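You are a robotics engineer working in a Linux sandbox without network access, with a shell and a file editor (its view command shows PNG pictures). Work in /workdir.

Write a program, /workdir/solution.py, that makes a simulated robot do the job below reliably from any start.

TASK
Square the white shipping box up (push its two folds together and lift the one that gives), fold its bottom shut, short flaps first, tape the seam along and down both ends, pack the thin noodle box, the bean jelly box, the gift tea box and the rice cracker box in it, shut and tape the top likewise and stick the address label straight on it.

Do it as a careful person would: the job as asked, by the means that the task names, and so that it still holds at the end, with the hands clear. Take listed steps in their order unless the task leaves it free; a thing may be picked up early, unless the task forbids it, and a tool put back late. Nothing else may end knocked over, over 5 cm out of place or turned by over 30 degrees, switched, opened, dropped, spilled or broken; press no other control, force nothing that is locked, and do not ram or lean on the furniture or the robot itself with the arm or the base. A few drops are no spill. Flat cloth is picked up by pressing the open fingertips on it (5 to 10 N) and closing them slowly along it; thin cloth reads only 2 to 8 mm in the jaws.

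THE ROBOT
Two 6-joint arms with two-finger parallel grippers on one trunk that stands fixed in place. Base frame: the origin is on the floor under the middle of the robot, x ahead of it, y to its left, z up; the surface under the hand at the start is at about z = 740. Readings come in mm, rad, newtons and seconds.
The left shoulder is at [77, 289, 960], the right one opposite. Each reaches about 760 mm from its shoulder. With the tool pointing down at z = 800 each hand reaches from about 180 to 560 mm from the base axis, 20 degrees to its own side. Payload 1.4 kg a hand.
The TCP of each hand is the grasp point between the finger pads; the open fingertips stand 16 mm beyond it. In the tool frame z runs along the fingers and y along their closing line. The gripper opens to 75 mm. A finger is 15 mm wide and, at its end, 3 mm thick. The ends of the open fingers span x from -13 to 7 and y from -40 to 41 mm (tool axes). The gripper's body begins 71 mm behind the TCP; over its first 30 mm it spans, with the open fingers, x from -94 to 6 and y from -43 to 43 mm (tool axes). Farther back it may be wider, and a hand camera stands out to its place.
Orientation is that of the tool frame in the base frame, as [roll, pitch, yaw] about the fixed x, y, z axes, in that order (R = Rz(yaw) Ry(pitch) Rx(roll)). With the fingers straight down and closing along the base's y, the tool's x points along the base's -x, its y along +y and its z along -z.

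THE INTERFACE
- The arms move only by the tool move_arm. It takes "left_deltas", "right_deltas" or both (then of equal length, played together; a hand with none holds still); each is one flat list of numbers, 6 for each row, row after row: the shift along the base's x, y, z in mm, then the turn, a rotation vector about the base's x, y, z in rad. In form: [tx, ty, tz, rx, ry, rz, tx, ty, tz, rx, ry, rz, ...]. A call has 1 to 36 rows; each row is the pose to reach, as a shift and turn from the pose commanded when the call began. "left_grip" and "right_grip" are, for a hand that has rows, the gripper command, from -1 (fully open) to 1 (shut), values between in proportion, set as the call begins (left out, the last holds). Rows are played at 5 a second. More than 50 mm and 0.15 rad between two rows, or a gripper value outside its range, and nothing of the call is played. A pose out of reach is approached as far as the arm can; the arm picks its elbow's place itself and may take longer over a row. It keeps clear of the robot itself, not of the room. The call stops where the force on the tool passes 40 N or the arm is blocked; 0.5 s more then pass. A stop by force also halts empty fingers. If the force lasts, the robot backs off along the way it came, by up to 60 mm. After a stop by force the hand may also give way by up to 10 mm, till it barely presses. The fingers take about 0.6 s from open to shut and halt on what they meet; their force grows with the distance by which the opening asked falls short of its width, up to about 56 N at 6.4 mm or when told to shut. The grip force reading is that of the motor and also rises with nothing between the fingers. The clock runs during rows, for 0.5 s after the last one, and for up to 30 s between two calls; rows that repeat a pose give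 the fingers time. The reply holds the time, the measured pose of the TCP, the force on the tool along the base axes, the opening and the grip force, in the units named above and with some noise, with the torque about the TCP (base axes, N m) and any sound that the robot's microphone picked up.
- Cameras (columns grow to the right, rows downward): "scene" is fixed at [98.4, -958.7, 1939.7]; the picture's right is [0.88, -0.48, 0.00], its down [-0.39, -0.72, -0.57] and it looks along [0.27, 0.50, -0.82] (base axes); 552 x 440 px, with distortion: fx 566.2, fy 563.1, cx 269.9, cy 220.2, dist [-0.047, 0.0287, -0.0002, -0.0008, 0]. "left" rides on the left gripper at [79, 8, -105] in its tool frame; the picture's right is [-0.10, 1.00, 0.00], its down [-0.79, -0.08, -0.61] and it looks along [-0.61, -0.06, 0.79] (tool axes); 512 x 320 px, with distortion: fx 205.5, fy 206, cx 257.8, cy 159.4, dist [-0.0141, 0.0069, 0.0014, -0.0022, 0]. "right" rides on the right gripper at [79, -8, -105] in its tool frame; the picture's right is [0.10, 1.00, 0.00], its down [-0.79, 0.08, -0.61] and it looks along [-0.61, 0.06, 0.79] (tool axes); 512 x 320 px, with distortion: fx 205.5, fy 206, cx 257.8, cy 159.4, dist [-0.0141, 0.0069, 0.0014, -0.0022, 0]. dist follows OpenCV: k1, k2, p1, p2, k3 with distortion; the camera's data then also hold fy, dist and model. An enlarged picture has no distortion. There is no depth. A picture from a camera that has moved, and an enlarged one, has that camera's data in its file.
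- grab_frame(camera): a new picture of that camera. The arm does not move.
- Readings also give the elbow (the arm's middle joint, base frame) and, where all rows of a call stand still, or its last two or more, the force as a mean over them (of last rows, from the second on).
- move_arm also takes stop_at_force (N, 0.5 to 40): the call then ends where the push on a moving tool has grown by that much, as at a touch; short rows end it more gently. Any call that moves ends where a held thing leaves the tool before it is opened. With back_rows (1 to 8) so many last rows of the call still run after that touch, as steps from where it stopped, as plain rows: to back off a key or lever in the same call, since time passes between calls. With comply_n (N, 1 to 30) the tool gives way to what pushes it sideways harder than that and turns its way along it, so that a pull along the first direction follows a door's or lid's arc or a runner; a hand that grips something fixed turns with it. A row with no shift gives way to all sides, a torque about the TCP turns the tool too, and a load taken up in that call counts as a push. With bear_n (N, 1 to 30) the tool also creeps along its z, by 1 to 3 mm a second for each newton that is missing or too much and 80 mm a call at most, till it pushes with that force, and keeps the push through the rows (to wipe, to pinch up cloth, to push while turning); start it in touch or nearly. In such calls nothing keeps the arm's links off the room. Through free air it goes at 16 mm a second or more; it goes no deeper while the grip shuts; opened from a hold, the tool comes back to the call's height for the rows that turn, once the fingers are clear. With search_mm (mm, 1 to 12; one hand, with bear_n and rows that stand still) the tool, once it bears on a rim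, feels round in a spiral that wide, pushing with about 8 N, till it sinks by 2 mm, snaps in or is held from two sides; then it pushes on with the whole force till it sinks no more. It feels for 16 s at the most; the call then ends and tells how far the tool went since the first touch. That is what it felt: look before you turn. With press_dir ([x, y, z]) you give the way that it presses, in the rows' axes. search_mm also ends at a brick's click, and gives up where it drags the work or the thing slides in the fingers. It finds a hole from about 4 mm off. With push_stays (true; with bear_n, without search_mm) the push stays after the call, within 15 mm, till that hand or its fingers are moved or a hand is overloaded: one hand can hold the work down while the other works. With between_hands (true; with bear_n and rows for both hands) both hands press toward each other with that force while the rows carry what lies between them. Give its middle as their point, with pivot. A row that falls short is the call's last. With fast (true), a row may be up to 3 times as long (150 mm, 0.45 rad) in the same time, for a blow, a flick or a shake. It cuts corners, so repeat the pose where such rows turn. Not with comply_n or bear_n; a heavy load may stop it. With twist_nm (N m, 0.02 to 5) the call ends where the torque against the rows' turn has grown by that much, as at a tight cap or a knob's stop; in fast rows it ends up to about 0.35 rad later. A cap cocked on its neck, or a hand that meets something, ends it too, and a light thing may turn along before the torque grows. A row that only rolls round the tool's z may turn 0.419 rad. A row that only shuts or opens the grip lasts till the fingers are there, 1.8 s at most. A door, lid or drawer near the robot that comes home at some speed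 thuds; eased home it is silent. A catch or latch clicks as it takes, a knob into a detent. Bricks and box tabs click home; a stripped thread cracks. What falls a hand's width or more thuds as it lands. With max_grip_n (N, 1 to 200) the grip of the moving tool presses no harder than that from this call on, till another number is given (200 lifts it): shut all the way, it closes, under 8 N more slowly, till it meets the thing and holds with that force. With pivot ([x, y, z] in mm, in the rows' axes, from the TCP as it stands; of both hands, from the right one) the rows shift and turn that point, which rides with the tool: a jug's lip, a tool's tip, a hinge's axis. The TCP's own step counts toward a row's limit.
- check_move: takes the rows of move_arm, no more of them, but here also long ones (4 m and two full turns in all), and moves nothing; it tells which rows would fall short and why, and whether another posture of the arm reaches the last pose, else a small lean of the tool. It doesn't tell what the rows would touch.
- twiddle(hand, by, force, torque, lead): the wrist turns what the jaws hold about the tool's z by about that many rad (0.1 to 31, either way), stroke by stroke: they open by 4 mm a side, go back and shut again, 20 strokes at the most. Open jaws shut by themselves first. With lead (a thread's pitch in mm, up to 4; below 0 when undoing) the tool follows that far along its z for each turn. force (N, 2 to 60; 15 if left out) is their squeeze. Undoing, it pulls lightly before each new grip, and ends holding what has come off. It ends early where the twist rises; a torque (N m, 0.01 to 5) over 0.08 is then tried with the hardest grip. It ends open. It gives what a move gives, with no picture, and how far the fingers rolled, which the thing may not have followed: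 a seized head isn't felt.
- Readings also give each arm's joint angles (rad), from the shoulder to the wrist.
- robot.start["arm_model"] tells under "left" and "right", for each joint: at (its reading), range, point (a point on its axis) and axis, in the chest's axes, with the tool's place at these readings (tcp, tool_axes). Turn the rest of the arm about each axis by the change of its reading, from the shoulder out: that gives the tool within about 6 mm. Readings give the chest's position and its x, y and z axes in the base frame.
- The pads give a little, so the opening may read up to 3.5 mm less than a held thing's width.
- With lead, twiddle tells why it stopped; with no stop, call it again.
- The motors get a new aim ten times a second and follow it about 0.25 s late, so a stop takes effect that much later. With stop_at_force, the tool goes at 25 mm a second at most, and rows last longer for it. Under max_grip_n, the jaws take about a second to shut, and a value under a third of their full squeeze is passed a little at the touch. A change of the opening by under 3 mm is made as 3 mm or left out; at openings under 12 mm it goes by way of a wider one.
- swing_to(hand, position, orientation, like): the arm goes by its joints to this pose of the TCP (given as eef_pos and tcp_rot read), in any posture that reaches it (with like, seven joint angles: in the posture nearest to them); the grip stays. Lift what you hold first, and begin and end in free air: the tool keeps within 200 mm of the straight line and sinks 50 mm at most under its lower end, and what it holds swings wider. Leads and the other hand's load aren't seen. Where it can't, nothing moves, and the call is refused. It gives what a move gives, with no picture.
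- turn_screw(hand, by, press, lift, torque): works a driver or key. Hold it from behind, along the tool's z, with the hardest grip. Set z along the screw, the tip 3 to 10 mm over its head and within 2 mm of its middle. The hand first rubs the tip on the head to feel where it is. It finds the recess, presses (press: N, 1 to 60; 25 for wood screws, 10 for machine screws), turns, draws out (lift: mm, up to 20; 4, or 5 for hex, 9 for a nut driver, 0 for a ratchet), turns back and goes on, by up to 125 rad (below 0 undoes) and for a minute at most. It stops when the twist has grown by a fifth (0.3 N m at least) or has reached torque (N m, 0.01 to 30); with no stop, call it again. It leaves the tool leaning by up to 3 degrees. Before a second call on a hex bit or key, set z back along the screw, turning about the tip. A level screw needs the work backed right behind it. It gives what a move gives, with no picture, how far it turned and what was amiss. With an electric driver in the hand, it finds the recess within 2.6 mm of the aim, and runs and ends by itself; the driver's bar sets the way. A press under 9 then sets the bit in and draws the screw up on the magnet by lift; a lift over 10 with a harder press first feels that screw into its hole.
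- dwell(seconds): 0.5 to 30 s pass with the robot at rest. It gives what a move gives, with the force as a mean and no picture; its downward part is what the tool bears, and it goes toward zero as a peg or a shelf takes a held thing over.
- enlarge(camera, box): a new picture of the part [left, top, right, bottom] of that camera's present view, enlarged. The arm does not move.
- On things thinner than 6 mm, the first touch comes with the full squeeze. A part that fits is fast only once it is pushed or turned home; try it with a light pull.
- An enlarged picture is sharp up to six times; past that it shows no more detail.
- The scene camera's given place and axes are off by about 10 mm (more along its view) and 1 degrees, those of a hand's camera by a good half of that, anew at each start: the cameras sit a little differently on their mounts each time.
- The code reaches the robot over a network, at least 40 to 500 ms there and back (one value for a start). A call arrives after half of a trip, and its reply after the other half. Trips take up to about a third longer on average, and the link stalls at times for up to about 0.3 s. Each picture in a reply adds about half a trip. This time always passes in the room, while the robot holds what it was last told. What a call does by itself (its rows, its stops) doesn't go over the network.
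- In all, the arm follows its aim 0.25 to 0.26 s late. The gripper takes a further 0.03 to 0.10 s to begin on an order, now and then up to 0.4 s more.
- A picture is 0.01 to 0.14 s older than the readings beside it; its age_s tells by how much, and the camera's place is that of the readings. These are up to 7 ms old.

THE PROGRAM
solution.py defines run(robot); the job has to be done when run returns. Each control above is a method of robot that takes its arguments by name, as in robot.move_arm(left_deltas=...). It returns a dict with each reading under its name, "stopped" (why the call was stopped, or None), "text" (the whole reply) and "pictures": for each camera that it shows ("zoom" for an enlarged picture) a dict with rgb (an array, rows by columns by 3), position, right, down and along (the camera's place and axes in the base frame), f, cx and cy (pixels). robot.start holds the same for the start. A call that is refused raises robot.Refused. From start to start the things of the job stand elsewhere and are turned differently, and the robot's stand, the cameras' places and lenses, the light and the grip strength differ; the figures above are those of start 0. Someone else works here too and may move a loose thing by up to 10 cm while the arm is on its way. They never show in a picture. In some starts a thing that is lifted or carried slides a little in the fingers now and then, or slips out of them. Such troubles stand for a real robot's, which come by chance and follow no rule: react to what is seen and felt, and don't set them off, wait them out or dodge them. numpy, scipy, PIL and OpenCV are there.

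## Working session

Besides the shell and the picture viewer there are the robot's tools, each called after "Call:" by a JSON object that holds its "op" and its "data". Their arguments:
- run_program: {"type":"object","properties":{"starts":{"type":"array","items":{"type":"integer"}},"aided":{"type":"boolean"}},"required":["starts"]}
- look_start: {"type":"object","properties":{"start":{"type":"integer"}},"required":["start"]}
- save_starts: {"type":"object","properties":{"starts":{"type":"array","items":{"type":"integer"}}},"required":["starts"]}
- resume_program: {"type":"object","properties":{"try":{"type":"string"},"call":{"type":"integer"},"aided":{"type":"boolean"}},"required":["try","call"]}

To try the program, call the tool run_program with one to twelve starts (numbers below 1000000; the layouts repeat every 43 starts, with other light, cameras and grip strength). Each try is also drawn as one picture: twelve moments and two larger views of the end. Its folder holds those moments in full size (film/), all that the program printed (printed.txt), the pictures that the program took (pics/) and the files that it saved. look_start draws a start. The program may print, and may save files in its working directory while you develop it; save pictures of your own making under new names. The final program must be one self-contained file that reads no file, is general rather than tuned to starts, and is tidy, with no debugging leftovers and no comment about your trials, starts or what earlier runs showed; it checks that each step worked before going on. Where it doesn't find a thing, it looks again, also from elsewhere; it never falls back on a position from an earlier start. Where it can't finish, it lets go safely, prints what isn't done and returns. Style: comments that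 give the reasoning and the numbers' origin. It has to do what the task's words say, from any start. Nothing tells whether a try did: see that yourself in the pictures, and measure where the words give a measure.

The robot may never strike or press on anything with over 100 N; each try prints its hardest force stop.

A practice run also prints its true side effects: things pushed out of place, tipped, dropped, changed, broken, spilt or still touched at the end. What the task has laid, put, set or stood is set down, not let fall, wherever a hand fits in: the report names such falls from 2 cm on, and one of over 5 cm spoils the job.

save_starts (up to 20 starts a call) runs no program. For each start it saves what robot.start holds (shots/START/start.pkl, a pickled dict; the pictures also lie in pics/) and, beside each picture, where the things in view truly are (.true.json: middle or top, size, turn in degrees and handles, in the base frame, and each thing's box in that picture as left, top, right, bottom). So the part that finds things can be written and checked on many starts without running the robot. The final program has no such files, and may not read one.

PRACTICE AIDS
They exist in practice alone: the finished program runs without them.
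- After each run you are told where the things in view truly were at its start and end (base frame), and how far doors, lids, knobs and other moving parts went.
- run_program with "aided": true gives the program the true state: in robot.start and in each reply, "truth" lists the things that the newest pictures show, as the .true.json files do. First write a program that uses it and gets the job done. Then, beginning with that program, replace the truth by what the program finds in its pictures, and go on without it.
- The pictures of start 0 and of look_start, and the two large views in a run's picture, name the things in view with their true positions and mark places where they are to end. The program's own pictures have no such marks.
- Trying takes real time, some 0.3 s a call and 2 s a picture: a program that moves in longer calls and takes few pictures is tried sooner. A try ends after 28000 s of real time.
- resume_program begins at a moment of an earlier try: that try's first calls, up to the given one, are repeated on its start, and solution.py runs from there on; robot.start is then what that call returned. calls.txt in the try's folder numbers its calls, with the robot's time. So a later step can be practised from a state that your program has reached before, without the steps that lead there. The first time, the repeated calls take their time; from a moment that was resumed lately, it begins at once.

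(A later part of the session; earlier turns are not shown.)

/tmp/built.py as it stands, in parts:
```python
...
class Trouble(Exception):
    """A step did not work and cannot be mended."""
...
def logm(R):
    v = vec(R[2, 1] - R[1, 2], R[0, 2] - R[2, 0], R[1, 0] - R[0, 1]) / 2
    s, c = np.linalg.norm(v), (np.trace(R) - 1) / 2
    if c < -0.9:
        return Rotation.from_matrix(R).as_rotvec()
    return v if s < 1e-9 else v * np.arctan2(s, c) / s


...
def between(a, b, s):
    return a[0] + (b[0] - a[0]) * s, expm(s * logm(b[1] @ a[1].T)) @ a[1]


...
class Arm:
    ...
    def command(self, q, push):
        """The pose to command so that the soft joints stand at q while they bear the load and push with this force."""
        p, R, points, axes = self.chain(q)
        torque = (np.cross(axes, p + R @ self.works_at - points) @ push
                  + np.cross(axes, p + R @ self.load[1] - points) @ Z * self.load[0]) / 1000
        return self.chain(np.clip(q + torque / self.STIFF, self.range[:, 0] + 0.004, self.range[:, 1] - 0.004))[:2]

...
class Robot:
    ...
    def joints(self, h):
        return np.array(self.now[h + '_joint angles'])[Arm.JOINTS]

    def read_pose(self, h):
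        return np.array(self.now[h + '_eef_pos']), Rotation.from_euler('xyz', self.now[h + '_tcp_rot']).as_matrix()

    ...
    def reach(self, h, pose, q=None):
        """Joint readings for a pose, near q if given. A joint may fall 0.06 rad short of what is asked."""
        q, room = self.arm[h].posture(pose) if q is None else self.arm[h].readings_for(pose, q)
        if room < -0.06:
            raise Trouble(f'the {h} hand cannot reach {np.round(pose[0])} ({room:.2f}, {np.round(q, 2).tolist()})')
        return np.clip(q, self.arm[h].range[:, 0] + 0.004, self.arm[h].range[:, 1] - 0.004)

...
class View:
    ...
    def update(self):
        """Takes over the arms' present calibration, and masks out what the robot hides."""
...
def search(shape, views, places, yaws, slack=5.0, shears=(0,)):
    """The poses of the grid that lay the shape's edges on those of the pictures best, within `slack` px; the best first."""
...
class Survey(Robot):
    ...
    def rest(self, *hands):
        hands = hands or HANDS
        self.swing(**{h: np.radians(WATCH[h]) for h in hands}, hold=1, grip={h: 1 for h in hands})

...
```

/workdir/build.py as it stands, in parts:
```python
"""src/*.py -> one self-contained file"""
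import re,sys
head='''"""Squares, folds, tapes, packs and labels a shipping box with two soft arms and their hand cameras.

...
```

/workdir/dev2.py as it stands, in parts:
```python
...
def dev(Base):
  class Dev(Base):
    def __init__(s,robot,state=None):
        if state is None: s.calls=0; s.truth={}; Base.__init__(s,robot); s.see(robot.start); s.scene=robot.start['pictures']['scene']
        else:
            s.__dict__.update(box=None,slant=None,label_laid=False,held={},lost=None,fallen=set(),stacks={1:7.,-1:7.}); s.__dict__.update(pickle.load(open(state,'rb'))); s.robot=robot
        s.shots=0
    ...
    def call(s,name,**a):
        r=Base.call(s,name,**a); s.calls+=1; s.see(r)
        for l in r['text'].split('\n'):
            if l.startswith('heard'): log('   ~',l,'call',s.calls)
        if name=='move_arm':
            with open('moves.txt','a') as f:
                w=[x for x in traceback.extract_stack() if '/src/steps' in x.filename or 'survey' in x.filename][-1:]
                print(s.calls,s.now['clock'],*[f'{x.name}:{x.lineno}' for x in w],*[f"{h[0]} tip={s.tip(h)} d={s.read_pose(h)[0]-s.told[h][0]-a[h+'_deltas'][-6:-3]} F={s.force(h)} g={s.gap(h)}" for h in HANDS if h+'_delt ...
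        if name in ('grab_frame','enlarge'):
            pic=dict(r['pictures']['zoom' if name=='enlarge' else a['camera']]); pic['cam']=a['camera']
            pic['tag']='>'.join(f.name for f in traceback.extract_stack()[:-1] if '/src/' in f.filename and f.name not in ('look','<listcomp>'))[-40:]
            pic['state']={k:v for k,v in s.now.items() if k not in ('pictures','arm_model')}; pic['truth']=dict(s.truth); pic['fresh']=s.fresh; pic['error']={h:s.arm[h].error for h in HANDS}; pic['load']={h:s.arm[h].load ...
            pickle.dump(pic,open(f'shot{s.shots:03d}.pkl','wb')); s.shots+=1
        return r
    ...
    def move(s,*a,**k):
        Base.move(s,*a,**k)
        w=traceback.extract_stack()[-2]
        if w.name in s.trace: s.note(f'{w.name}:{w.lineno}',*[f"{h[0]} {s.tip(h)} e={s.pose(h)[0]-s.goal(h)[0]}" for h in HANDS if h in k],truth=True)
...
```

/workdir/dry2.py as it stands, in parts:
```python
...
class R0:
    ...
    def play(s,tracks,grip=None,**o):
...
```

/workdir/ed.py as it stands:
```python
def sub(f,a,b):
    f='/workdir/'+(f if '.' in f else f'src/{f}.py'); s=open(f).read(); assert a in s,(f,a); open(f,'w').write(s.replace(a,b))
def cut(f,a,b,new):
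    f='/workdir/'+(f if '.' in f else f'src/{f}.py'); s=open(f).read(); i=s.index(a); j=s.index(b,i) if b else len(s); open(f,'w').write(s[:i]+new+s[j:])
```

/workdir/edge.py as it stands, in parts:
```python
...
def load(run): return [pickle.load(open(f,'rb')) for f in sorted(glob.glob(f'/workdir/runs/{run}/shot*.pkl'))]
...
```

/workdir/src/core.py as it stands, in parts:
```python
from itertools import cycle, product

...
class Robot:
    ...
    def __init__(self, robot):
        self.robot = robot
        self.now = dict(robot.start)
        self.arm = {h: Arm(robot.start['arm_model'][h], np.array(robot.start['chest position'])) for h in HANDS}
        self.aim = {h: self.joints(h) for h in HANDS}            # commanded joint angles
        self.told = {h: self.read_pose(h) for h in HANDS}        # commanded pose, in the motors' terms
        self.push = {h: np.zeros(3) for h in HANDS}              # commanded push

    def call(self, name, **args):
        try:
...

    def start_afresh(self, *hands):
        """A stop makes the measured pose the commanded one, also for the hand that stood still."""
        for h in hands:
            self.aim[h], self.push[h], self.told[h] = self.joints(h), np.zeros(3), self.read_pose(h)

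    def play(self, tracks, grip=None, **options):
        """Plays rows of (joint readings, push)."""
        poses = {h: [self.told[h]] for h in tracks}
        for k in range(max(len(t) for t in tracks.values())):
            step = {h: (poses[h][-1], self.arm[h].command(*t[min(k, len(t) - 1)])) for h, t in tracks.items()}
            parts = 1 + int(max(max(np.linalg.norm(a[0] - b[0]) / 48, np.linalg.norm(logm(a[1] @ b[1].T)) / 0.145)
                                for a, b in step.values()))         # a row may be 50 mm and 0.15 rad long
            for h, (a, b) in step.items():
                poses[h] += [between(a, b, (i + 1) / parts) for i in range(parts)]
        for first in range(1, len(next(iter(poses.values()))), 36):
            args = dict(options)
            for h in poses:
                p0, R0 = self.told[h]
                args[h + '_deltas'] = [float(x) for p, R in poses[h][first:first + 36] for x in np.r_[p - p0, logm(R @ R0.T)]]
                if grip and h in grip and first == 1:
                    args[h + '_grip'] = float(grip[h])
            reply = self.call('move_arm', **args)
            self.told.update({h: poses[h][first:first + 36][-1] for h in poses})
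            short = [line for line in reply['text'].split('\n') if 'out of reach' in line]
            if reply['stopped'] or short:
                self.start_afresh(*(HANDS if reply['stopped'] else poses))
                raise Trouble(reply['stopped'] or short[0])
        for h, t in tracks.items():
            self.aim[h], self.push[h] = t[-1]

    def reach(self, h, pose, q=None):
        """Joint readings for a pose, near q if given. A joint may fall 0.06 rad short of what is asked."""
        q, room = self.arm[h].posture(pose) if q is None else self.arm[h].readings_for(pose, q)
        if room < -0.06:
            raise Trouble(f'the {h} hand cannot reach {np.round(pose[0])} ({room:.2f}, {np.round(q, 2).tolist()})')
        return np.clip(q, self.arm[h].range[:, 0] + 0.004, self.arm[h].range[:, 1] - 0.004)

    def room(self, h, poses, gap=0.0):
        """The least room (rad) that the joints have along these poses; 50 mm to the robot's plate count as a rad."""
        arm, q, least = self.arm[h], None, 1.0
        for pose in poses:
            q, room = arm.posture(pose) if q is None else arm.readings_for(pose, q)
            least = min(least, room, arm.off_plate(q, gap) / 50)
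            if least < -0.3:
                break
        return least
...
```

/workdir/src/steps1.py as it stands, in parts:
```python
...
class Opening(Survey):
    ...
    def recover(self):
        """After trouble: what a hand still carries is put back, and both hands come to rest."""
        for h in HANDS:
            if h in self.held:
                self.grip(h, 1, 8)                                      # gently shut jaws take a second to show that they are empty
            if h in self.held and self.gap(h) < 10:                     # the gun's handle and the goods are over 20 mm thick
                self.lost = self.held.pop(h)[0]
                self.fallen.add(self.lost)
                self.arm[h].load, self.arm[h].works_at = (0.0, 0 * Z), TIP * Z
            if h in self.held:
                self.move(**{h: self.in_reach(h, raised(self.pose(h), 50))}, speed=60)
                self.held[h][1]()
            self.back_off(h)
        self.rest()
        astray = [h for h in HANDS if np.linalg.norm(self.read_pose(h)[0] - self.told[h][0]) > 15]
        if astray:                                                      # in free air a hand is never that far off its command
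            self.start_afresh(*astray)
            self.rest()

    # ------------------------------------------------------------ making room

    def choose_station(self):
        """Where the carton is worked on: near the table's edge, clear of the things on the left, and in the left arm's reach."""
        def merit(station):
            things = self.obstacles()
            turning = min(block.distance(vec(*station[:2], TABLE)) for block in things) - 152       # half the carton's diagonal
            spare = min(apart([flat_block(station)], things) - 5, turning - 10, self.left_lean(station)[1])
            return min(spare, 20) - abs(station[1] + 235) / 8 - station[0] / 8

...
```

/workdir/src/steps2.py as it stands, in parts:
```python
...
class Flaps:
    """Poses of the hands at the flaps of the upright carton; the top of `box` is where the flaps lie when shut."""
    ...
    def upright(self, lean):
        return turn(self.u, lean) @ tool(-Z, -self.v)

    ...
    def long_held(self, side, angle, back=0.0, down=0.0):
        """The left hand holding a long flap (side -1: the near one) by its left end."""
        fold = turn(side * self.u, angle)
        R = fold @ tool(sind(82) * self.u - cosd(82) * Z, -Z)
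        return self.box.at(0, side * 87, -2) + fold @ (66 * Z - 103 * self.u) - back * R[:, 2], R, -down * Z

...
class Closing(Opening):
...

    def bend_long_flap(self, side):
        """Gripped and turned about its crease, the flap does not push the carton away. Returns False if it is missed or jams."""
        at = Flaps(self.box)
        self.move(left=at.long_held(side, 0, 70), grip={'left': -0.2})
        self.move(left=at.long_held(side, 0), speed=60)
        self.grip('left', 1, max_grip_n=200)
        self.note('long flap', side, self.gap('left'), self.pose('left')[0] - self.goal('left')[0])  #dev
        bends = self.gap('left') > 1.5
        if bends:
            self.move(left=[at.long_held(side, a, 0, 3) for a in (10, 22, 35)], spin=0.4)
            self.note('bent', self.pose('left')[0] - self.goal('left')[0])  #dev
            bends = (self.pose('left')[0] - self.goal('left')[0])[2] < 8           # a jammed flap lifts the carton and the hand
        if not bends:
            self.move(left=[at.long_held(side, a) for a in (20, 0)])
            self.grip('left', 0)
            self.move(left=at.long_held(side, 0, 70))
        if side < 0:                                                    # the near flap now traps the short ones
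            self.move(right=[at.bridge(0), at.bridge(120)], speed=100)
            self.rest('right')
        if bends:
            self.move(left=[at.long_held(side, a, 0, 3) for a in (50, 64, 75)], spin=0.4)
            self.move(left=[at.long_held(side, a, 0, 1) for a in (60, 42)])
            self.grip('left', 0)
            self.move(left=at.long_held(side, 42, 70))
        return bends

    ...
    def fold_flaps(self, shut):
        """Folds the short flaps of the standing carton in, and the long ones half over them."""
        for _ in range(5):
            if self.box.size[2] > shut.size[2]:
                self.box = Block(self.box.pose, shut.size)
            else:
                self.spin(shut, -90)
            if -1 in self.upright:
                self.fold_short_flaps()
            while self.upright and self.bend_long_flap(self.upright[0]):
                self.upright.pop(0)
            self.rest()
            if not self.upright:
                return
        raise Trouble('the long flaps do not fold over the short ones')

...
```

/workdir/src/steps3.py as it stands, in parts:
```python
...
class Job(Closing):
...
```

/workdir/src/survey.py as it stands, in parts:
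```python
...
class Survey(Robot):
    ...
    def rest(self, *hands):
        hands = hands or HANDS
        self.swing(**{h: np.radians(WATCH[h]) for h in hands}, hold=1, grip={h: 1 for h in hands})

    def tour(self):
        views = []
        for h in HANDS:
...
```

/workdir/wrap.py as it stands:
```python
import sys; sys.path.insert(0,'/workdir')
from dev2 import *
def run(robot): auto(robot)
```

```bash
cd /workdir && cat > solution.py <<'EOF'
import numpy as np
from scipy.spatial.transform import Rotation as Ro
np.set_printoptions(precision=3,suppress=True)
def run(robot):
    s=robot.start; R0=Ro.from_euler('xyz',s['left_tcp_rot']); p0=np.array(s['left_eef_pos']); z=R0.as_matrix()[:,2]
    def rep(t,r): print(t,np.array(r['left_eef_pos'])-p0,(Ro.from_euler('xyz',r['left_tcp_rot'])*R0.inv()).as_rotvec(),[l[60:] for l in r['text'].split('\n') if 'reach' in l])
    print(robot.check_move(left_deltas=[0.]*6)['text'][:300])
    rep('a',robot.move_arm(left_deltas=[0.]*24,left_grip=0.0))
    rep('b',robot.move_arm(left_deltas=[0.]*24))
    print(-z*70)
    rep('c',robot.move_arm(left_deltas=[*(-z*35),0,0,0,*(-z*70),0,0,0]))
    rep('d',robot.move_arm(left_deltas=[0,0,40,0,0,0]*2))
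    for v in np.eye(3)*0.1:
        rep('e',robot.move_arm(left_deltas=[0,0,0,*v]*2))
        rep('f',robot.move_arm(left_deltas=[0,0,0,*-v]*2))
    r=robot.swing_to(hand='left',position=[float(x) for x in p0-z*70+[0,0,40]],orientation=s['left_tcp_rot'],like=s['left_joint angles']); rep('g',r); print(r['clock'],r['text'][-200:])
    rep('h',robot.move_arm(left_deltas=[0.]*12))
EOF
```

```text
(no output)
```

Call:
{"op": "resume_program", "data": {"try": "077_start0", "call": 147, "aided": true}}

```text
start 0: the program ran to its end; ended at 327 s after 13 calls; force stops 0; side effects: none; picture: runs/079_start0/film.png
truly, at the start (base frame, mm): white shipping box middle [407.0, -203.0, 742.0], turned -99.0 degrees; thin noodle box middle [559.0, 148.0, 754.0], turned -15.0 degrees; white shipping box inside top [363.0, -196.0, 828.0], turned -99.0 degrees; bean jelly box middle [393.0, -26.0, 755.0], turned -8.0 degrees; gift tea box middle [407.0, 55.0, 760.0], turned -1.0 degrees; rice cracker box middle [396.0, 154.0, 760.0], turned -90.0 degrees; address label middle [597.0, -10.0, 815.0], turned -67.0 degrees; white shipping box left bottom flap middle [324.0, -154.0, 749.0], turned to 0.0 degrees (shut 90.0, open 0.0); white shipping box front bottom flap middle [315.0, -188.0, 742.0], turned to 0.0 degrees (shut 90.0, open 0.0); white shipping box left wall middle [413.0, -168.0, 749.0], turned to 2.0 degrees (shut 90.0, open 0.0); white shipping box back bottom flap middle [287.0, -355.0, 752.0], turned to 0.0 degrees (shut 90.0, open 0.0); white shipping box back wall middle [380.0, -371.0, 752.0], turned to 178.0 degrees (shut 90.0, open 0.0); white shipping box left top flap middle [502.0, -183.0, 749.0], turned to 0.0 degrees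 (shut 90.0, open 0.0); white shipping box front top flap middle [500.0, -218.0, 742.0], turned to 0.0 degrees (shut 90.0, open 0.0); white shipping box right bottom flap middle [285.0, -391.0, 745.0], turned to -0.0 degrees (shut 90.0, open 0.0); white shipping box right wall middle [374.0, -405.0, 745.0], turned to 2.0 degrees (shut 90.0, open 0.0)
truly, at the end (base frame, mm): white shipping box middle [321.0, -239.0, 876.0], turned -88.0 degrees; thin noodle box middle [559.0, 148.0, 754.0], turned -15.0 degrees; white shipping box inside top [407.0, -236.0, 921.0], turned -88.0 degrees; bean jelly box middle [393.0, -26.0, 755.0], turned -8.0 degrees; gift tea box middle [407.0, 55.0, 760.0], turned -1.0 degrees; rice cracker box middle [396.0, 154.0, 760.0], turned -90.0 degrees; address label middle [597.0, -10.0, 815.0], turned -67.0 degrees; white shipping box left bottom flap middle [405.0, -157.0, 927.0], turned to 85.6 degrees (shut 90.0, open 0.0); white shipping box left wall middle [403.0, -114.0, 876.0], turned to 89.8 degrees (shut 90.0, open 0.0); white shipping box back bottom flap middle [470.0, -234.0, 963.0], turned to 34.5 degrees (shut 90.0, open 0.0); white shipping box front bottom flap middle [343.0, -238.0, 964.0], turned to 31.2 degrees (shut 90.0, open 0.0); white shipping box back wall middle [494.0, -233.0, 876.0], turned to 90.2 degrees (shut 90.0, open 0.0); white shipping box left top flap middle [403.0, -115.0, 787.0], turned to 1.3 degrees (shut 90.0, open 0.0); white shipping box right bottom flap middle [410.0, -315.0, 926.0], turned to 86.0 degrees (shut 90.0, open 0.0); white shipping box right wall middle [412.0, -358.0, 876.0], turned to 89.8 degrees (shut 90.0, open 0.0); white shipping box back top flap middle [493.0, -233.0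, 783.0], turned to 1.3 degrees (shut 90.0, open 0.0)
truly, parts that move: white shipping box left bottom flap turns from 90 (shut) to 0 (open) degrees: 0 at the start, 0 to 86.1 on the way, 85.6 at the end; white shipping box front bottom flap turns from 90 (shut) to 0 (open) degrees: 0 at the start, 0 to 31.2 on the way, 31.2 at the end; white shipping box left wall turns from 90 (shut) to 0 (open) degrees: 2 at the start, 2 to 89.8 on the way, 89.8 at the end; white shipping box back bottom flap turns from 90 (shut) to 0 (open) degrees: 0 at the start, 0 to 42.6 on the way, 34.5 at the end; white shipping box back wall turns from 90 (shut) to 0 (open) degrees: 178 at the start, 90.2 to 178 on the way, 90.2 at the end; white shipping box left top flap turns from 90 (shut) to 0 (open) degrees: 0 at the start, 0 to 1.3 on the way, 1.3 at the end; white shipping box front top flap turns from 90 (shut) to 0 (open) degrees: 0 at the start, 0 to 0.1 on the way, 0.1 at the end; white shipping box right bottom flap turns from 90 (shut) to 0 (open) degrees: -0 at the start, -0 to 87.2 on the way, 86 at the end
every row is in reach
a [-1.2  1.3 -6.5] [0.018 0.032 0.001] []
b [-1.2  1.4 -6.6] [0.018 0.032 0.001] []
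[-7.218 69.474  4.614]
c [-8.9 71.3 -8.7] [0.031 0.056 0.003] []
d [-9.8 72.4 33.1] [0.028 0.051 0.002] []
e [-8.5 73.4 29.8] [0.129 0.057 0.001] []
f [-8.5 70.9 38. ] [ 0.027  0.037 -0.002] []
e [-9.6 72.2 34.2] [ 0.028  0.146 -0.003] []
f [-8.2 72.1 35.2] [ 0.028  0.047 -0.002] []
e [-7.7 72.5 29.8] [0.034 0.054 0.095] []
f [-10.6  71.6  35.5] [0.023 0.044 0.002] []
g [-9.4 69.2 43. ] [ 0.004  0.012 -0.003] []
325.5 ht_joint angles: [-0.956, 0.169, 0.0, 1.489, 1.218, 0.792, -1.74]
right_elbow: [97.1, -353.1, 1220.0]
chest position: [0.1, -0.2, 959.8]
chest axes: [[1.0, 0.0, 0.0], [0.0, 1.0, 0.0], [0.0, 0.0, 1.0]]
h [-8.6 70.  43.3] [0.003 0.008 0.001] []
```

```bash
cd /workdir && cp wrap.py solution.py && cat > /tmp/e3.py <<'EOF'
import sys; sys.path.insert(0,'/workdir')
from ed import *
sub('core',"from itertools import cycle, product","import re\nfrom itertools import cycle, product")
cut('core',"    def start_afresh","    def reach(self","""    def play(self, tracks, grip=None, **options):
        \"\"\"Plays rows of (joint readings, push).\"\"\"
        rows = [{h: self.told[h] for h in tracks}]
        for k in range(max(len(t) for t in tracks.values())):
            step = {h: (rows[-1][h], self.arm[h].command(*t[min(k, len(t) - 1)])) for h, t in tracks.items()}
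            parts = 1 + int(max(max(np.linalg.norm(a[0] - b[0]) / 48, np.linalg.norm(logm(a[1] @ b[1].T)) / 0.145)
                                for a, b in step.values()))         # a row may be 50 mm and 0.15 rad long
            rows += [{h: between(a, b, (i + 1) / parts) for h, (a, b) in step.items()} for i in range(parts)]
        options.update({h + '_grip': float(value) for h, value in (grip or {}).items()})
        rows, near_misses = rows[1:], 0
        while rows:
            deltas = {h + '_deltas': [float(x) for row in rows[:36] for x in np.r_[row[h][0] - p, logm(row[h][1] @ R.T)]]
                      for h in tracks for p, R in [self.told[h]]}
            reply = self.call('move_arm', **deltas, **options)
            short = re.search(r'out of reach.*?row (\\d+).*?short by ([\\d.]+) mm and ([\\d.]+) rad', reply['text'])
            played = int(short[1]) if short else len(rows[:36])
            self.told.update(rows[played - 1])
            rows = rows[played:]
            if reply['stopped']:                                    # makes the measured pose the commanded one, for both hands
                self.told = {h: self.read_pose(h) for h in HANDS}
                self.break_off(HANDS, reply['stopped'])
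            if short:                                               # ends the call; a near miss does no harm
                self.unsure.update(tracks)
                near_misses += 1
                if float(short[2]) > 8 or float(short[3]) > 0.08 or near_misses > 4:
                    self.break_off(tracks, short[0])
        for h, t in tracks.items():
            self.aim[h], self.push[h] = t[-1]

    def break_off(self, hands, why):
        for h in hands:
            self.aim[h], self.push[h] = self.joints(h), np.zeros(3)
        self.unsure.update(hands)
        raise Trouble(why)

    def make_sure(self, h):
        \"\"\"In free air: rows count from the commanded pose, so after a broken-off call this sets it outright.\"\"\"
        if h in self.unsure:
            p, R = self.told[h]
            self.call('swing_to', hand=h, position=p.tolist(), orientation=Rotation.from_matrix(R).as_euler('xyz').tolist(),
                      like=np.insert(self.aim[h], 2, 0).tolist())
            self.unsure.remove(h)

""")
sub('core',"""# commanded push
""","""# commanded push
        self.unsure = set()                                      # the hands whose commanded pose is known only roughly
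""")
cut('steps1',"        astray = [h","\n    # ------------------------------------------------------------ making room","")
sub('survey',"""hold=1, grip={h: 1 for h in hands})
""","""hold=1, grip={h: 1 for h in hands})
        for h in hands:
            self.make_sure(h)
""")
sub('steps2','''    def bend_long_flap(self, side):
        """Gripped and turned about its crease, the flap does not push the carton away. Returns False if it is missed or jams."""
        at = Flaps(self.box)
''','''    def bend_long_flap(self):
        """Gripped and turned about its crease, the flap does not push the carton away. Returns False if it is missed or jams."""
        at, side = Flaps(self.box), self.upright[0]
''')
sub('steps2',"""        if not bends:
            self.move(left=[at.long_held(side, a) for""","""        if bends:
            self.upright.pop(0)
        else:
            self.move(left=[at.long_held(side, a) for""")
sub('steps2',"""            while self.upright and self.bend_long_flap(self.upright[0]):
                self.upright.pop(0)
""","""            while self.upright and self.bend_long_flap():
                pass
""")
sub('dev2.py',"box=None,slant=None,","unsure=set(),aims=cycle((0,5,-5)),box=None,slant=None,")
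sub('dev2.py',"            if l.startswith('heard'):","            if l.startswith('heard') or 'out of reach' in l:")
EOF
python3 /tmp/e3.py && grep -n "grip={" src/*.py | wc -l && python3 - <<'EOF'
# offline test of play with a fake robot
import sys,pickle; sys.path.insert(0,'/workdir/src')
from steps3 import *
class F:
    Refused=KeyError
    start=pickle.load(open('/workdir/shots/0/start.pkl','rb')); n=0
    def move_arm(s,**a):
        s.n+=1; print({k:(len(v)//6,np.round(v[-6:],2)) if isinstance(v,list) else v for k,v in a.items()})
        return dict(stopped=None,text="left hand out of reach, approached as far as the arm can: row 3 (row 3: the arm can't take that pose from this posture; short by 0.0 mm and 0.052 rad)" if s.n==1 else '')
    def swing_to(s,**a): print(a); return {}
j=Job(F()); j.rest()
EOF
python3 dry2.py 0; grep -n "grip={" src/*.py | grep -v "for h in" | grep -E "'left'.*'right'" | cut -c1-220
```

```text
20
{'left_deltas': (14, array([ 6.0600e+00,  2.3327e+02,  1.3396e+02,  1.0000e-02, -7.1000e-01,
       -6.1000e-01])), 'right_deltas': (14, array([ 1.6630e+01, -3.4905e+02,  8.7600e+01, -8.0000e-02, -8.4000e-01,
        8.4000e-01])), 'left_grip': 1.0, 'right_grip': 1.0}
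{'left_deltas': (11, array([-1.7560e+01,  1.5094e+02,  8.5270e+01,  1.4000e-01, -5.7000e-01,
       -3.7000e-01])), 'right_deltas': (11, array([-8.9300e+00, -2.7849e+02,  7.4920e+01, -1.8000e-01, -8.3000e-01,
        5.8000e-01])), 'left_grip': 1.0, 'right_grip': 1.0}
{'hand': 'left', 'position': [321.7568806356361, 341.26772669101126, 1114.0598768842528], 'orientation': [2.8783531534235682, 0.6480696075263448, 2.4181533404847895], 'like': [-0.26179938779914935, -0.3490658503988659, 0.0, 1.6580627893946132, 1.2217304763960306, 1.2217304763960306, -0.7853981633974483]}
{'hand': 'right', 'position': [349.23475768142225, -561.6473387667394, 1045.504324601722], 'orientation': [-2.641176568709751, 0.678618763420828, -2.067408538927541], 'like': [-0.9599310885968811, 0.17453292519943295, 0.0, 1.4835298641951802, 1.2217304763960306, 0.7853981633974483, -1.7453292519943293]}
0 ok 1180 [ 400. -255.  -90.] [ 270.4 -714.5    0. ] 2hn pn pj pt hc pc   (9s)
src/steps1.py:322:        self.swing(left=self.above('left', stop(10), 110), right=self.in_reach('right', over), grip={'left': 1, 'right': 1})
src/steps2.py:93:        self.swing(left=at.short('left', 0, 0, 70)[:2], right=at.short('right', 0, 0, 110, 35)[:2], grip={'left': 1, 'right': -1})
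src/steps2.py:169:        self.swing(left=self.in_reach('left', at.on_both(105, 0, 45, -90, 30)), right=at.on_near(100, 0, -70)[:2], grip={'left': 0, 'right': 1})
src/steps2.py:257:        self.swing(**{h: w[0][:2] for h, w in ways.items()}, grip={'left': 1, 'right': 1})
```

Call:
{"op": "run_program", "data": {"starts": [43,44,47,50,8,52,10,54,55,57,16,18], "aided": true}}

```text
start 43: the program ran to its end; ended at 1358 s after 698 calls; force stops 0; side effects: none; picture: runs/080_start43/film.png
truly, at the start (base frame, mm): thin noodle box middle [559.0, 148.0, 754.0], turned -15.0 degrees; white shipping box inside top [363.0, -196.0, 828.0], turned -99.0 degrees; bean jelly box middle [393.0, -26.0, 755.0], turned -8.0 degrees; gift tea box middle [407.0, 55.0, 760.0], turned -1.0 degrees; rice cracker box middle [396.0, 154.0, 760.0], turned -90.0 degrees; address label middle [597.0, -10.0, 815.0], turned -67.0 degrees; white shipping box left bottom flap middle [324.0, -154.0, 749.0], turned to 0.0 degrees (shut 90.0, open 0.0); white shipping box front bottom flap middle [315.0, -188.0, 742.0], turned to 0.0 degrees (shut 90.0, open 0.0); white shipping box left wall middle [413.0, -168.0, 749.0], turned to 2.0 degrees (shut 90.0, open 0.0); white shipping box left top flap middle [502.0, -183.0, 749.0], turned to 0.0 degrees (shut 90.0, open 0.0); white shipping box front top flap middle [500.0, -218.0, 742.0], turned to 0.0 degrees (shut 90.0, open 0.0); white shipping box back bottom flap middle [287.0, -355.0, 752.0], turned to 0.0 degrees (shut 90.0, open 0.0); white shipping box back wall middle [380.0, -371.0, 752.0], turned to 178.0 degrees (shut 90.0, open 0.0); white shipping box right bottom flap middle [285.0, -391.0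, 745.0], turned to -0.0 degrees (shut 90.0, open 0.0); white shipping box right wall middle [374.0, -405.0, 745.0], turned to 2.0 degrees (shut 90.0, open 0.0); white shipping box back top flap middle [472.0, -386.0, 752.0], turned to 0.0 degrees (shut 90.0, open 0.0)
truly, at the end (base frame, mm): white shipping box middle [408.0, -331.0, 792.0], turned 177.0 degrees; address label middle [415.0, -200.0, 845.0], turned -92.0 degrees; blue tape gun middle [460.0, -659.0, 769.0], turned 2.0 degrees; white shipping box front top flap middle [410.0, -287.0, 843.0], turned to 90.1 degrees (shut 90.0, open 0.0); white shipping box right top flap middle [334.0, -239.0, 839.0], turned to 89.9 degrees (shut 90.0, open 0.0); white shipping box left top flap middle [491.0, -248.0, 839.0], turned to 89.9 degrees (shut 90.0, open 0.0); white shipping box front bottom flap middle [410.0, -287.0, 742.0], turned to 90.0 degrees (shut 90.0, open 0.0); white shipping box right wall middle [291.0, -237.0, 792.0], turned to 89.8 degrees (shut 90.0, open 0.0); white shipping box back top flap middle [415.0, -200.0, 843.0], turned to 90.1 degrees (shut 90.0, open 0.0); white shipping box left wall middle [534.0, -251.0, 792.0], turned to 89.8 degrees (shut 90.0, open 0.0)
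truly, parts that move: white shipping box left bottom flap turns from 90 (shut) to 0 (open) degrees: 0 at the start, 0 to 99 on the way, 89.7 at the end; white shipping box front bottom flap turns from 90 (shut) to 0 (open) degrees: 0 at the start, -0.3 to 90.3 on the way, 90 at the end; white shipping box left wall turns from 90 (shut) to 0 (open) degrees: 2 at the start, 2 to 135 on the way, 89.8 at the end; white shipping box left top flap turns from 90 (shut) to 0 (open) degrees: 0 at the start, 0 to 104 on the way, 89.9 at the end; white shipping box front top flap turns from 90 (shut) to 0 (open) degrees: 0 at the start, -0.1 to 90.3 on the way, 90.1 at the end; white shipping box back bottom flap turns from 90 (shut) to 0 (open) degrees: 0 at the start, -0.4 to 90.3 on the way, 90 at the end; white shipping box back wall turns from 90 (shut) to 0 (open) degrees: 178 at the start, 45 to 178 on the way, 90.2 at the end; white shipping box right bottom flap turns from 90 (shut) to 0 (open) degrees: -0 at the start, -0 to 104.2 on the way, 89.7 at the end

start 44: the program ran to its end; ended at 1378 s after 752 calls; force stops 0; side effects: none; picture: runs/080_start44/film.png
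truly, at the start (base frame, mm): white shipping box middle [440.0, -65.0, 742.0], turned -90.0 degrees; thin noodle box middle [561.0, 299.0, 754.0], turned 87.0 degrees; white shipping box inside top [395.0, -65.0, 828.0], turned -90.0 degrees; bean jelly box middle [492.0, 275.0, 755.0], turned 95.0 degrees; gift tea box middle [454.0, 138.0, 760.0], turned -148.0 degrees; rice cracker box middle [305.0, 336.0, 760.0], turned -66.0 degrees; address label middle [575.0, 150.0, 815.0], turned -90.0 degrees; white shipping box front bottom flap middle [346.0, -65.0, 742.0], turned to 0.0 degrees (shut 90.0, open 0.0); white shipping box left bottom flap middle [350.0, -30.0, 749.0], turned to 0.0 degrees (shut 90.0, open 0.0); white shipping box left wall middle [440.0, -30.0, 749.0], turned to 2.0 degrees (shut 90.0, open 0.0); white shipping box back bottom flap middle [346.0, -235.0, 752.0], turned to 0.0 degrees (shut 90.0, open 0.0); white shipping box back wall middle [440.0, -235.0, 752.0], turned to 178.0 degrees (shut 90.0, open 0.0); white shipping box right bottom flap middle [350.0, -270.0, 745.0], turned to -0.0 degrees (shut 90.0, open 0.0); white shipping box left top flap middle [530.0, -30.0, 749.0], turned to 0.0 degrees (shut 90.0, open 0.0); white shipping box front top flap middle [534.0, -65.0, 742.0], turned to 0.0 degrees (shut 90.0, open 0.0); white shipping box right wall middle [440.0, -270.0, 745.0], turned to 2.0 degrees (shut 90.0, open 0.0)
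truly, at the end (base frame, mm): white shipping box middle [412.0, -317.0, 792.0], turned 176.0 degrees; address label middle [422.0, -185.0, 845.0], turned -94.0 degrees; blue tape gun middle [471.0, -497.0, 769.0], turned 9.0 degrees; white shipping box front top flap middle [415.0, -274.0, 843.0], turned to 90.1 degrees (shut 90.0, open 0.0); white shipping box right top flap middle [340.0, -224.0, 839.0], turned to 89.9 degrees (shut 90.0, open 0.0); white shipping box left top flap middle [497.0, -236.0, 839.0], turned to 89.9 degrees (shut 90.0, open 0.0); white shipping box front bottom flap middle [415.0, -274.0, 742.0], turned to 90.0 degrees (shut 90.0, open 0.0); white shipping box right wall middle [297.0, -221.0, 792.0], turned to 89.9 degrees (shut 90.0, open 0.0); white shipping box back top flap middle [421.0, -187.0, 843.0], turned to 90.1 degrees (shut 90.0, open 0.0); white shipping box left wall middle [540.0, -239.0, 792.0], turned to 89.9 degrees (shut 90.0, open 0.0)
truly, parts that move: white shipping box front bottom flap turns from 90 (shut) to 0 (open) degrees: 0 at the start, -0.1 to 90.3 on the way, 90 at the end; white shipping box left bottom flap turns from 90 (shut) to 0 (open) degrees: 0 at the start, 0 to 97.4 on the way, 89.7 at the end; white shipping box left wall turns from 90 (shut) to 0 (open) degrees: 2 at the start, 2 to 135 on the way, 89.9 at the end; white shipping box back bottom flap turns from 90 (shut) to 0 (open) degrees: 0 at the start, 0 to 90.3 on the way, 90 at the end; white shipping box back wall turns from 90 (shut) to 0 (open) degrees: 178 at the start, 45 to 178 on the way, 90.1 at the end; white shipping box right bottom flap turns from 90 (shut) to 0 (open) degrees: -0 at the start, -0 to 105.6 on the way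, 89.7 at the end; white shipping box left top flap turns from 90 (shut) to 0 (open) degrees: 0 at the start, 0 to 103.9 on the way, 89.9 at the end; white shipping box front top flap turns from 90 (shut) to 0 (open) degrees: 0 at the start, -0.1 to 90.3 on the way, 90.1 at the end

start 47: the program ran to its end; ended at 2670 s after 1282 calls; force stops 0; side effects: none; picture: runs/080_start47/film.png
truly, at the start (base frame, mm): white shipping box middle [461.0, -236.0, 742.0], turned -78.0 degrees; thin noodle box middle [654.0, 105.0, 754.0], turned 172.0 degrees; white shipping box inside top [417.0, -245.0, 828.0], turned -78.0 degrees; bean jelly box middle [566.0, 243.0, 755.0], turned -169.0 degrees; gift tea box middle [514.0, -11.0, 760.0], turned -47.0 degrees; rice cracker box middle [389.0, -20.0, 760.0], turned 130.0 degrees; address label middle [675.0, -54.0, 815.0], turned -74.0 degrees; white shipping box left bottom flap middle [365.0, -220.0, 749.0], turned to 0.0 degrees (shut 90.0, open 0.0); white shipping box front bottom flap middle [369.0, -255.0, 742.0], turned to 0.0 degrees (shut 90.0, open 0.0); white shipping box left wall middle [453.0, -201.0, 749.0], turned to 2.0 degrees (shut 90.0, open 0.0); white shipping box back bottom flap middle [404.0, -421.0, 752.0], turned to 0.0 degrees (shut 90.0, open 0.0); white shipping box left top flap middle [541.0, -183.0, 749.0], turned to 0.0 degrees (shut 90.0, open 0.0); white shipping box front top flap middle [552.0, -216.0, 742.0], turned to 0.0 degrees (shut 90.0, open 0.0); white shipping box back wall middle [496.0, -402.0, 752.0], turned to 178.0 degrees (shut 90.0, open 0.0); white shipping box back top flap middle [588.0, -382.0, 752.0], turned to 0.0 degrees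 (shut 90.0, open 0.0)
truly, at the end (base frame, mm): white shipping box middle [334.0, -275.0, 792.0], turned 90.0 degrees; thin noodle box middle [456.0, -269.0, 761.0], turned 89.0 degrees; bean jelly box middle [405.0, 73.0, 755.0], turned -180.0 degrees; gift tea box middle [514.0, -11.0, 760.0], turned -47.0 degrees; rice cracker box middle [389.0, -20.0, 760.0], turned 130.0 degrees; address label middle [675.0, -54.0, 815.0], turned -74.0 degrees; white shipping box left top flap middle [421.0, -397.0, 882.0], turned to 0.0 degrees (shut 90.0, open 0.0); white shipping box left wall middle [421.0, -397.0, 792.0], turned to 90.0 degrees (shut 90.0, open 0.0); white shipping box front top flap middle [335.0, -275.0, 886.0], turned to 0.9 degrees (shut 90.0, open 0.0); blue tape gun middle [329.0, -743.0, 769.0], turned 3.0 degrees; white shipping box back top flap middle [508.0, -275.0, 886.0], turned to -0.2 degrees (shut 90.0, open 0.0); white shipping box left bottom flap middle [421.0, -354.0, 746.0], turned to 89.9 degrees (shut 90.0, open 0.0); white shipping box back wall middle [508.0, -275.0, 792.0], turned to 90.0 degrees (shut 90.0, open 0.0); white shipping box front bottom flap middle [377.0, -275.0, 742.0], turned to 90.2 degrees (shut 90.0, open 0.0); white shipping box back bottom flap middle [465.0, -275.0, 742.0], turned to 90.2 degrees (shut 90.0, open 0.0); white shipping box right top flap middle [420.0, -153.0, 882.0], turned to -0.0 degrees (shut 90.0, open 0.0)
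truly, parts that move: white shipping box left bottom flap turns from 90 (shut) to 0 (open) degrees: 0 at the start, 0 to 97.7 on the way, 89.9 at the end; white shipping box front bottom flap turns from 90 (shut) to 0 (open) degrees: 0 at the start, -0.9 to 90.3 on the way, 90.2 at the end; white shipping box left wall turns from 90 (shut) to 0 (open) degrees: 2 at the start, 2 to 135 on the way, 90 at the end; white shipping box back bottom flap turns from 90 (shut) to 0 (open) degrees: 0 at the start, -0.1 to 90.3 on the way, 90.2 at the end; white shipping box left top flap turns from 90 (shut) to 0 (open) degrees: 0 at the start, 0 to 0 on the way, 0 at the end; white shipping box front top flap turns from 90 (shut) to 0 (open) degrees: 0 at the start, -0.2 to 1.5 on the way, 0.9 at the end; white shipping box back wall turns from 90 (shut) to 0 (open) degrees: 178 at the start, 45 to 178 on the way, 90 at the end; white shipping box back top flap turns from 90 (shut) to 0 (open) degrees: 0 at the start, -0.2 to 1.4 on the way, -0.2 at the end
Trouble with folding the bottom shut: the carton is not to be seen
Trouble with packing: the hands do not get at the bean jelly box and the gift tea box and the rice cracker box
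Trouble with packing: the hands do not get at the bean jelly box and the gift tea box and the rice cracker box
Trouble with packing: the hands do not get at the bean jelly box and the gift tea box and the rice cracker box
Trouble with packing: the hands do not get at the bean jelly box and the gift tea box and the rice cracker box

start 50: the program ran to its end; ended at 1328 s after 728 calls; force stops 0; side effects: none; picture: runs/080_start50/film.png
truly, at the start (base frame, mm): white shipping box middle [457.0, -307.0, 742.0], turned -68.0 degrees; thin noodle box middle [522.0, 159.0, 754.0], turned -94.0 degrees; white shipping box inside top [416.0, -324.0, 828.0], turned -68.0 degrees; bean jelly box middle [450.0, -38.0, 755.0], turned 62.0 degrees; gift tea box middle [414.0, 150.0, 760.0], turned -7.0 degrees; rice cracker box middle [359.0, 34.0, 760.0], turned -89.0 degrees; address label middle [617.0, -22.0, 815.0], turned -90.0 degrees; white shipping box left bottom flap middle [361.0, -308.0, 749.0], turned to 0.0 degrees (shut 90.0, open 0.0); white shipping box front bottom flap middle [370.0, -342.0, 742.0], turned to 0.0 degrees (shut 90.0, open 0.0); white shipping box left wall middle [444.0, -275.0, 749.0], turned to 2.0 degrees (shut 90.0, open 0.0); white shipping box left top flap middle [528.0, -241.0, 749.0], turned to 0.0 degrees (shut 90.0, open 0.0); white shipping box front top flap middle [544.0, -273.0, 742.0], turned to 0.0 degrees (shut 90.0, open 0.0); white shipping box back bottom flap middle [433.0, -500.0, 752.0], turned to 0.0 degrees (shut 90.0, open 0.0); white shipping box back wall middle [520.0, -465.0, 752.0], turned to 178.0 degrees (shut 90.0, open 0.0); white shipping box back top flap middle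 [607.0, -430.0, 752.0], turned to 0.0 degrees (shut 90.0, open 0.0)
truly, at the end (base frame, mm): white shipping box middle [380.0, -359.0, 792.0], turned 174.0 degrees; address label middle [394.0, -232.0, 845.0], turned -97.0 degrees; white shipping box front top flap middle [385.0, -317.0, 843.0], turned to 90.1 degrees (shut 90.0, open 0.0); blue tape gun middle [505.0, -686.0, 769.0], turned 15.0 degrees; white shipping box right top flap middle [312.0, -265.0, 839.0], turned to 89.9 degrees (shut 90.0, open 0.0); white shipping box left top flap middle [468.0, -282.0, 839.0], turned to 89.9 degrees (shut 90.0, open 0.0); white shipping box front bottom flap middle [385.0, -317.0, 742.0], turned to 90.0 degrees (shut 90.0, open 0.0); white shipping box back top flap middle [395.0, -230.0, 843.0], turned to 90.1 degrees (shut 90.0, open 0.0); white shipping box right wall middle [269.0, -260.0, 792.0], turned to 90.0 degrees (shut 90.0, open 0.0); white shipping box left wall middle [511.0, -286.0, 792.0], turned to 90.0 degrees (shut 90.0, open 0.0)
truly, parts that move: white shipping box left bottom flap turns from 90 (shut) to 0 (open) degrees: 0 at the start, 0 to 100.7 on the way, 89.7 at the end; white shipping box front bottom flap turns from 90 (shut) to 0 (open) degrees: 0 at the start, 0 to 90.3 on the way, 90 at the end; white shipping box left wall turns from 90 (shut) to 0 (open) degrees: 2 at the start, 2 to 135 on the way, 90 at the end; white shipping box left top flap turns from 90 (shut) to 0 (open) degrees: 0 at the start, 0 to 104 on the way, 89.9 at the end; white shipping box front top flap turns from 90 (shut) to 0 (open) degrees: 0 at the start, -0.1 to 90.3 on the way, 90.1 at the end; white shipping box back bottom flap turns from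 90 (shut) to 0 (open) degrees: 0 at the start, 0 to 90.3 on the way, 90 at the end; white shipping box back wall turns from 90 (shut) to 0 (open) degrees: 178 at the start, 45 to 178 on the way, 90 at the end; white shipping box back top flap turns from 90 (shut) to 0 (open) degrees: 0 at the start, -6.3 to 90.3 on the way, 90.1 at the end

start 8: the program ran to its end; ended at 1422 s after 774 calls; force stops 0; side effects: none; picture: runs/080_start8/film.png
truly, at the start (base frame, mm): white shipping box middle [447.0, -252.0, 742.0], turned -108.0 degrees; thin noodle box middle [452.0, 276.0, 754.0], turned 167.0 degrees; white shipping box inside top [405.0, -238.0, 828.0], turned -108.0 degrees; bean jelly box middle [426.0, -40.0, 755.0], turned -8.0 degrees; gift tea box middle [378.0, 38.0, 760.0], turned -7.0 degrees; rice cracker box middle [370.0, 136.0, 760.0], turned -20.0 degrees; address label middle [562.0, 60.0, 815.0], turned -107.0 degrees; white shipping box left bottom flap middle [372.0, -191.0, 749.0], turned to 0.0 degrees (shut 90.0, open 0.0); white shipping box front bottom flap middle [358.0, -224.0, 742.0], turned to 0.0 degrees (shut 90.0, open 0.0); white shipping box left wall middle [458.0, -218.0, 749.0], turned to 2.0 degrees (shut 90.0, open 0.0); white shipping box back bottom flap middle [307.0, -385.0, 752.0], turned to 0.0 degrees (shut 90.0, open 0.0); white shipping box left top flap middle [544.0, -246.0, 749.0], turned to 0.0 degrees (shut 90.0, open 0.0); white shipping box front top flap middle [537.0, -280.0, 742.0], turned to 0.0 degrees (shut 90.0, open 0.0); white shipping box back wall middle [396.0, -414.0, 752.0], turned to 178.0 degrees (shut 90.0, open 0.0); white shipping box right bottom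 flap middle [300.0, -420.0, 745.0], turned to -0.0 degrees (shut 90.0, open 0.0); white shipping box right wall middle [385.0, -448.0, 745.0], turned to 2.0 degrees (shut 90.0, open 0.0)
truly, at the end (base frame, mm): white shipping box middle [406.0, -338.0, 792.0], turned 175.0 degrees; address label middle [421.0, -211.0, 845.0], turned -96.0 degrees; white shipping box front top flap middle [410.0, -295.0, 843.0], turned to 90.1 degrees (shut 90.0, open 0.0); blue tape gun middle [539.0, -677.0, 769.0], turned 5.0 degrees; white shipping box right top flap middle [336.0, -245.0, 839.0], turned to 89.9 degrees (shut 90.0, open 0.0); white shipping box left top flap middle [493.0, -259.0, 839.0], turned to 89.9 degrees (shut 90.0, open 0.0); white shipping box front bottom flap middle [410.0, -295.0, 742.0], turned to 90.0 degrees (shut 90.0, open 0.0); white shipping box back top flap middle [419.0, -208.0, 843.0], turned to 90.1 degrees (shut 90.0, open 0.0); white shipping box right wall middle [293.0, -240.0, 792.0], turned to 90.1 degrees (shut 90.0, open 0.0); white shipping box left wall middle [536.0, -263.0, 792.0], turned to 90.1 degrees (shut 90.0, open 0.0)
truly, parts that move: white shipping box left bottom flap turns from 90 (shut) to 0 (open) degrees: 0 at the start, 0 to 97 on the way, 89.7 at the end; white shipping box front bottom flap turns from 90 (shut) to 0 (open) degrees: 0 at the start, -0.6 to 90.3 on the way, 90 at the end; white shipping box left wall turns from 90 (shut) to 0 (open) degrees: 2 at the start, 2 to 135 on the way, 90.1 at the end; white shipping box back bottom flap turns from 90 (shut) to 0 (open) degrees: 0 at the start, -1.5 to 90.3 on the way, 90 at the end; white shipping box left top flap turns from 90 (shut) to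 0 (open) degrees: 0 at the start, 0 to 103.9 on the way, 89.9 at the end; white shipping box front top flap turns from 90 (shut) to 0 (open) degrees: 0 at the start, -0.4 to 90.3 on the way, 90.1 at the end; white shipping box back wall turns from 90 (shut) to 0 (open) degrees: 178 at the start, 45 to 178 on the way, 89.9 at the end; white shipping box right bottom flap turns from 90 (shut) to 0 (open) degrees: -0 at the start, -0 to 108.5 on the way, 89.7 at the end
Trouble with folding the bottom shut: the long flaps do not fold over the short ones

start 52: the program ran to its end; ended at 1520 s after 796 calls; force stops 0; side effects: none; picture: runs/080_start52/film.png
truly, at the start (base frame, mm): white shipping box middle [409.0, -275.0, 742.0], turned -59.0 degrees; thin noodle box middle [551.0, 170.0, 754.0], turned -151.0 degrees; white shipping box inside top [370.0, -297.0, 828.0], turned -59.0 degrees; bean jelly box middle [376.0, -35.0, 755.0], turned -1.0 degrees; gift tea box middle [414.0, 69.0, 760.0], turned -98.0 degrees; rice cracker box middle [425.0, 187.0, 760.0], turned 93.0 degrees; address label middle [575.0, 29.0, 815.0], turned -121.0 degrees; white shipping box left bottom flap middle [313.0, -291.0, 749.0], turned to 0.0 degrees (shut 90.0, open 0.0); white shipping box left wall middle [391.0, -244.0, 749.0], turned to 2.0 degrees (shut 90.0, open 0.0); white shipping box front bottom flap middle [328.0, -323.0, 742.0], turned to 0.0 degrees (shut 90.0, open 0.0); white shipping box left top flap middle [468.0, -198.0, 749.0], turned to 0.0 degrees (shut 90.0, open 0.0); white shipping box front top flap middle [489.0, -226.0, 742.0], turned to 0.0 degrees (shut 90.0, open 0.0); white shipping box back bottom flap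 middle [415.0, -469.0, 752.0], turned to 0.0 degrees (shut 90.0, open 0.0); white shipping box back wall middle [496.0, -420.0, 752.0], turned to 178.0 degrees (shut 90.0, open 0.0); white shipping box back top flap middle [576.0, -372.0, 752.0], turned to 0.0 degrees (shut 90.0, open 0.0); white shipping box right bottom flap middle [437.0, -497.0, 745.0], turned to -0.0 degrees (shut 90.0, open 0.0)
truly, at the end (base frame, mm): white shipping box middle [394.0, -351.0, 792.0], turned 173.0 degrees; address label middle [413.0, -222.0, 845.0], turned -97.0 degrees; white shipping box front top flap middle [400.0, -308.0, 843.0], turned to 90.1 degrees (shut 90.0, open 0.0); blue tape gun middle [528.0, -661.0, 769.0], turned -3.0 degrees; white shipping box right top flap middle [328.0, -255.0, 839.0], turned to 89.8 degrees (shut 90.0, open 0.0); white shipping box left top flap middle [484.0, -274.0, 839.0], turned to 89.8 degrees (shut 90.0, open 0.0); white shipping box front bottom flap middle [400.0, -308.0, 742.0], turned to 90.0 degrees (shut 90.0, open 0.0); white shipping box back top flap middle [411.0, -221.0, 843.0], turned to 90.1 degrees (shut 90.0, open 0.0); white shipping box right wall middle [285.0, -249.0, 792.0], turned to 90.1 degrees (shut 90.0, open 0.0); white shipping box left wall middle [527.0, -280.0, 792.0], turned to 90.1 degrees (shut 90.0, open 0.0)
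truly, parts that move: white shipping box left bottom flap turns from 90 (shut) to 0 (open) degrees: 0 at the start, 0 to 96.4 on the way, 89.7 at the end; white shipping box left wall turns from 90 (shut) to 0 (open) degrees: 2 at the start, 2 to 135 on the way, 90.1 at the end; white shipping box front bottom flap turns from 90 (shut) to 0 (open) degrees: 0 at the start, -0.5 to 90.3 on the way, 90 at the end; white shipping box left top flap turns from 90 (shut) to 0 (open) degrees: 0 at the start, 0 to 103.7 on the way, 89.8 at the end; white shipping box front top flap turns from 90 (shut) to 0 (open) degrees: 0 at the start, -0.1 to 90.3 on the way, 90.1 at the end; white shipping box back bottom flap turns from 90 (shut) to 0 (open) degrees: 0 at the start, -0.2 to 90.3 on the way, 90 at the end; white shipping box back wall turns from 90 (shut) to 0 (open) degrees: 178 at the start, 45 to 178 on the way, 89.9 at the end; white shipping box back top flap turns from 90 (shut) to 0 (open) degrees: 0 at the start, -7.5 to 90.3 on the way, 90.1 at the end

start 10: the program ran to its end; ended at 1514 s after 728 calls; force stops 0; side effects: none; picture: runs/080_start10/film.png
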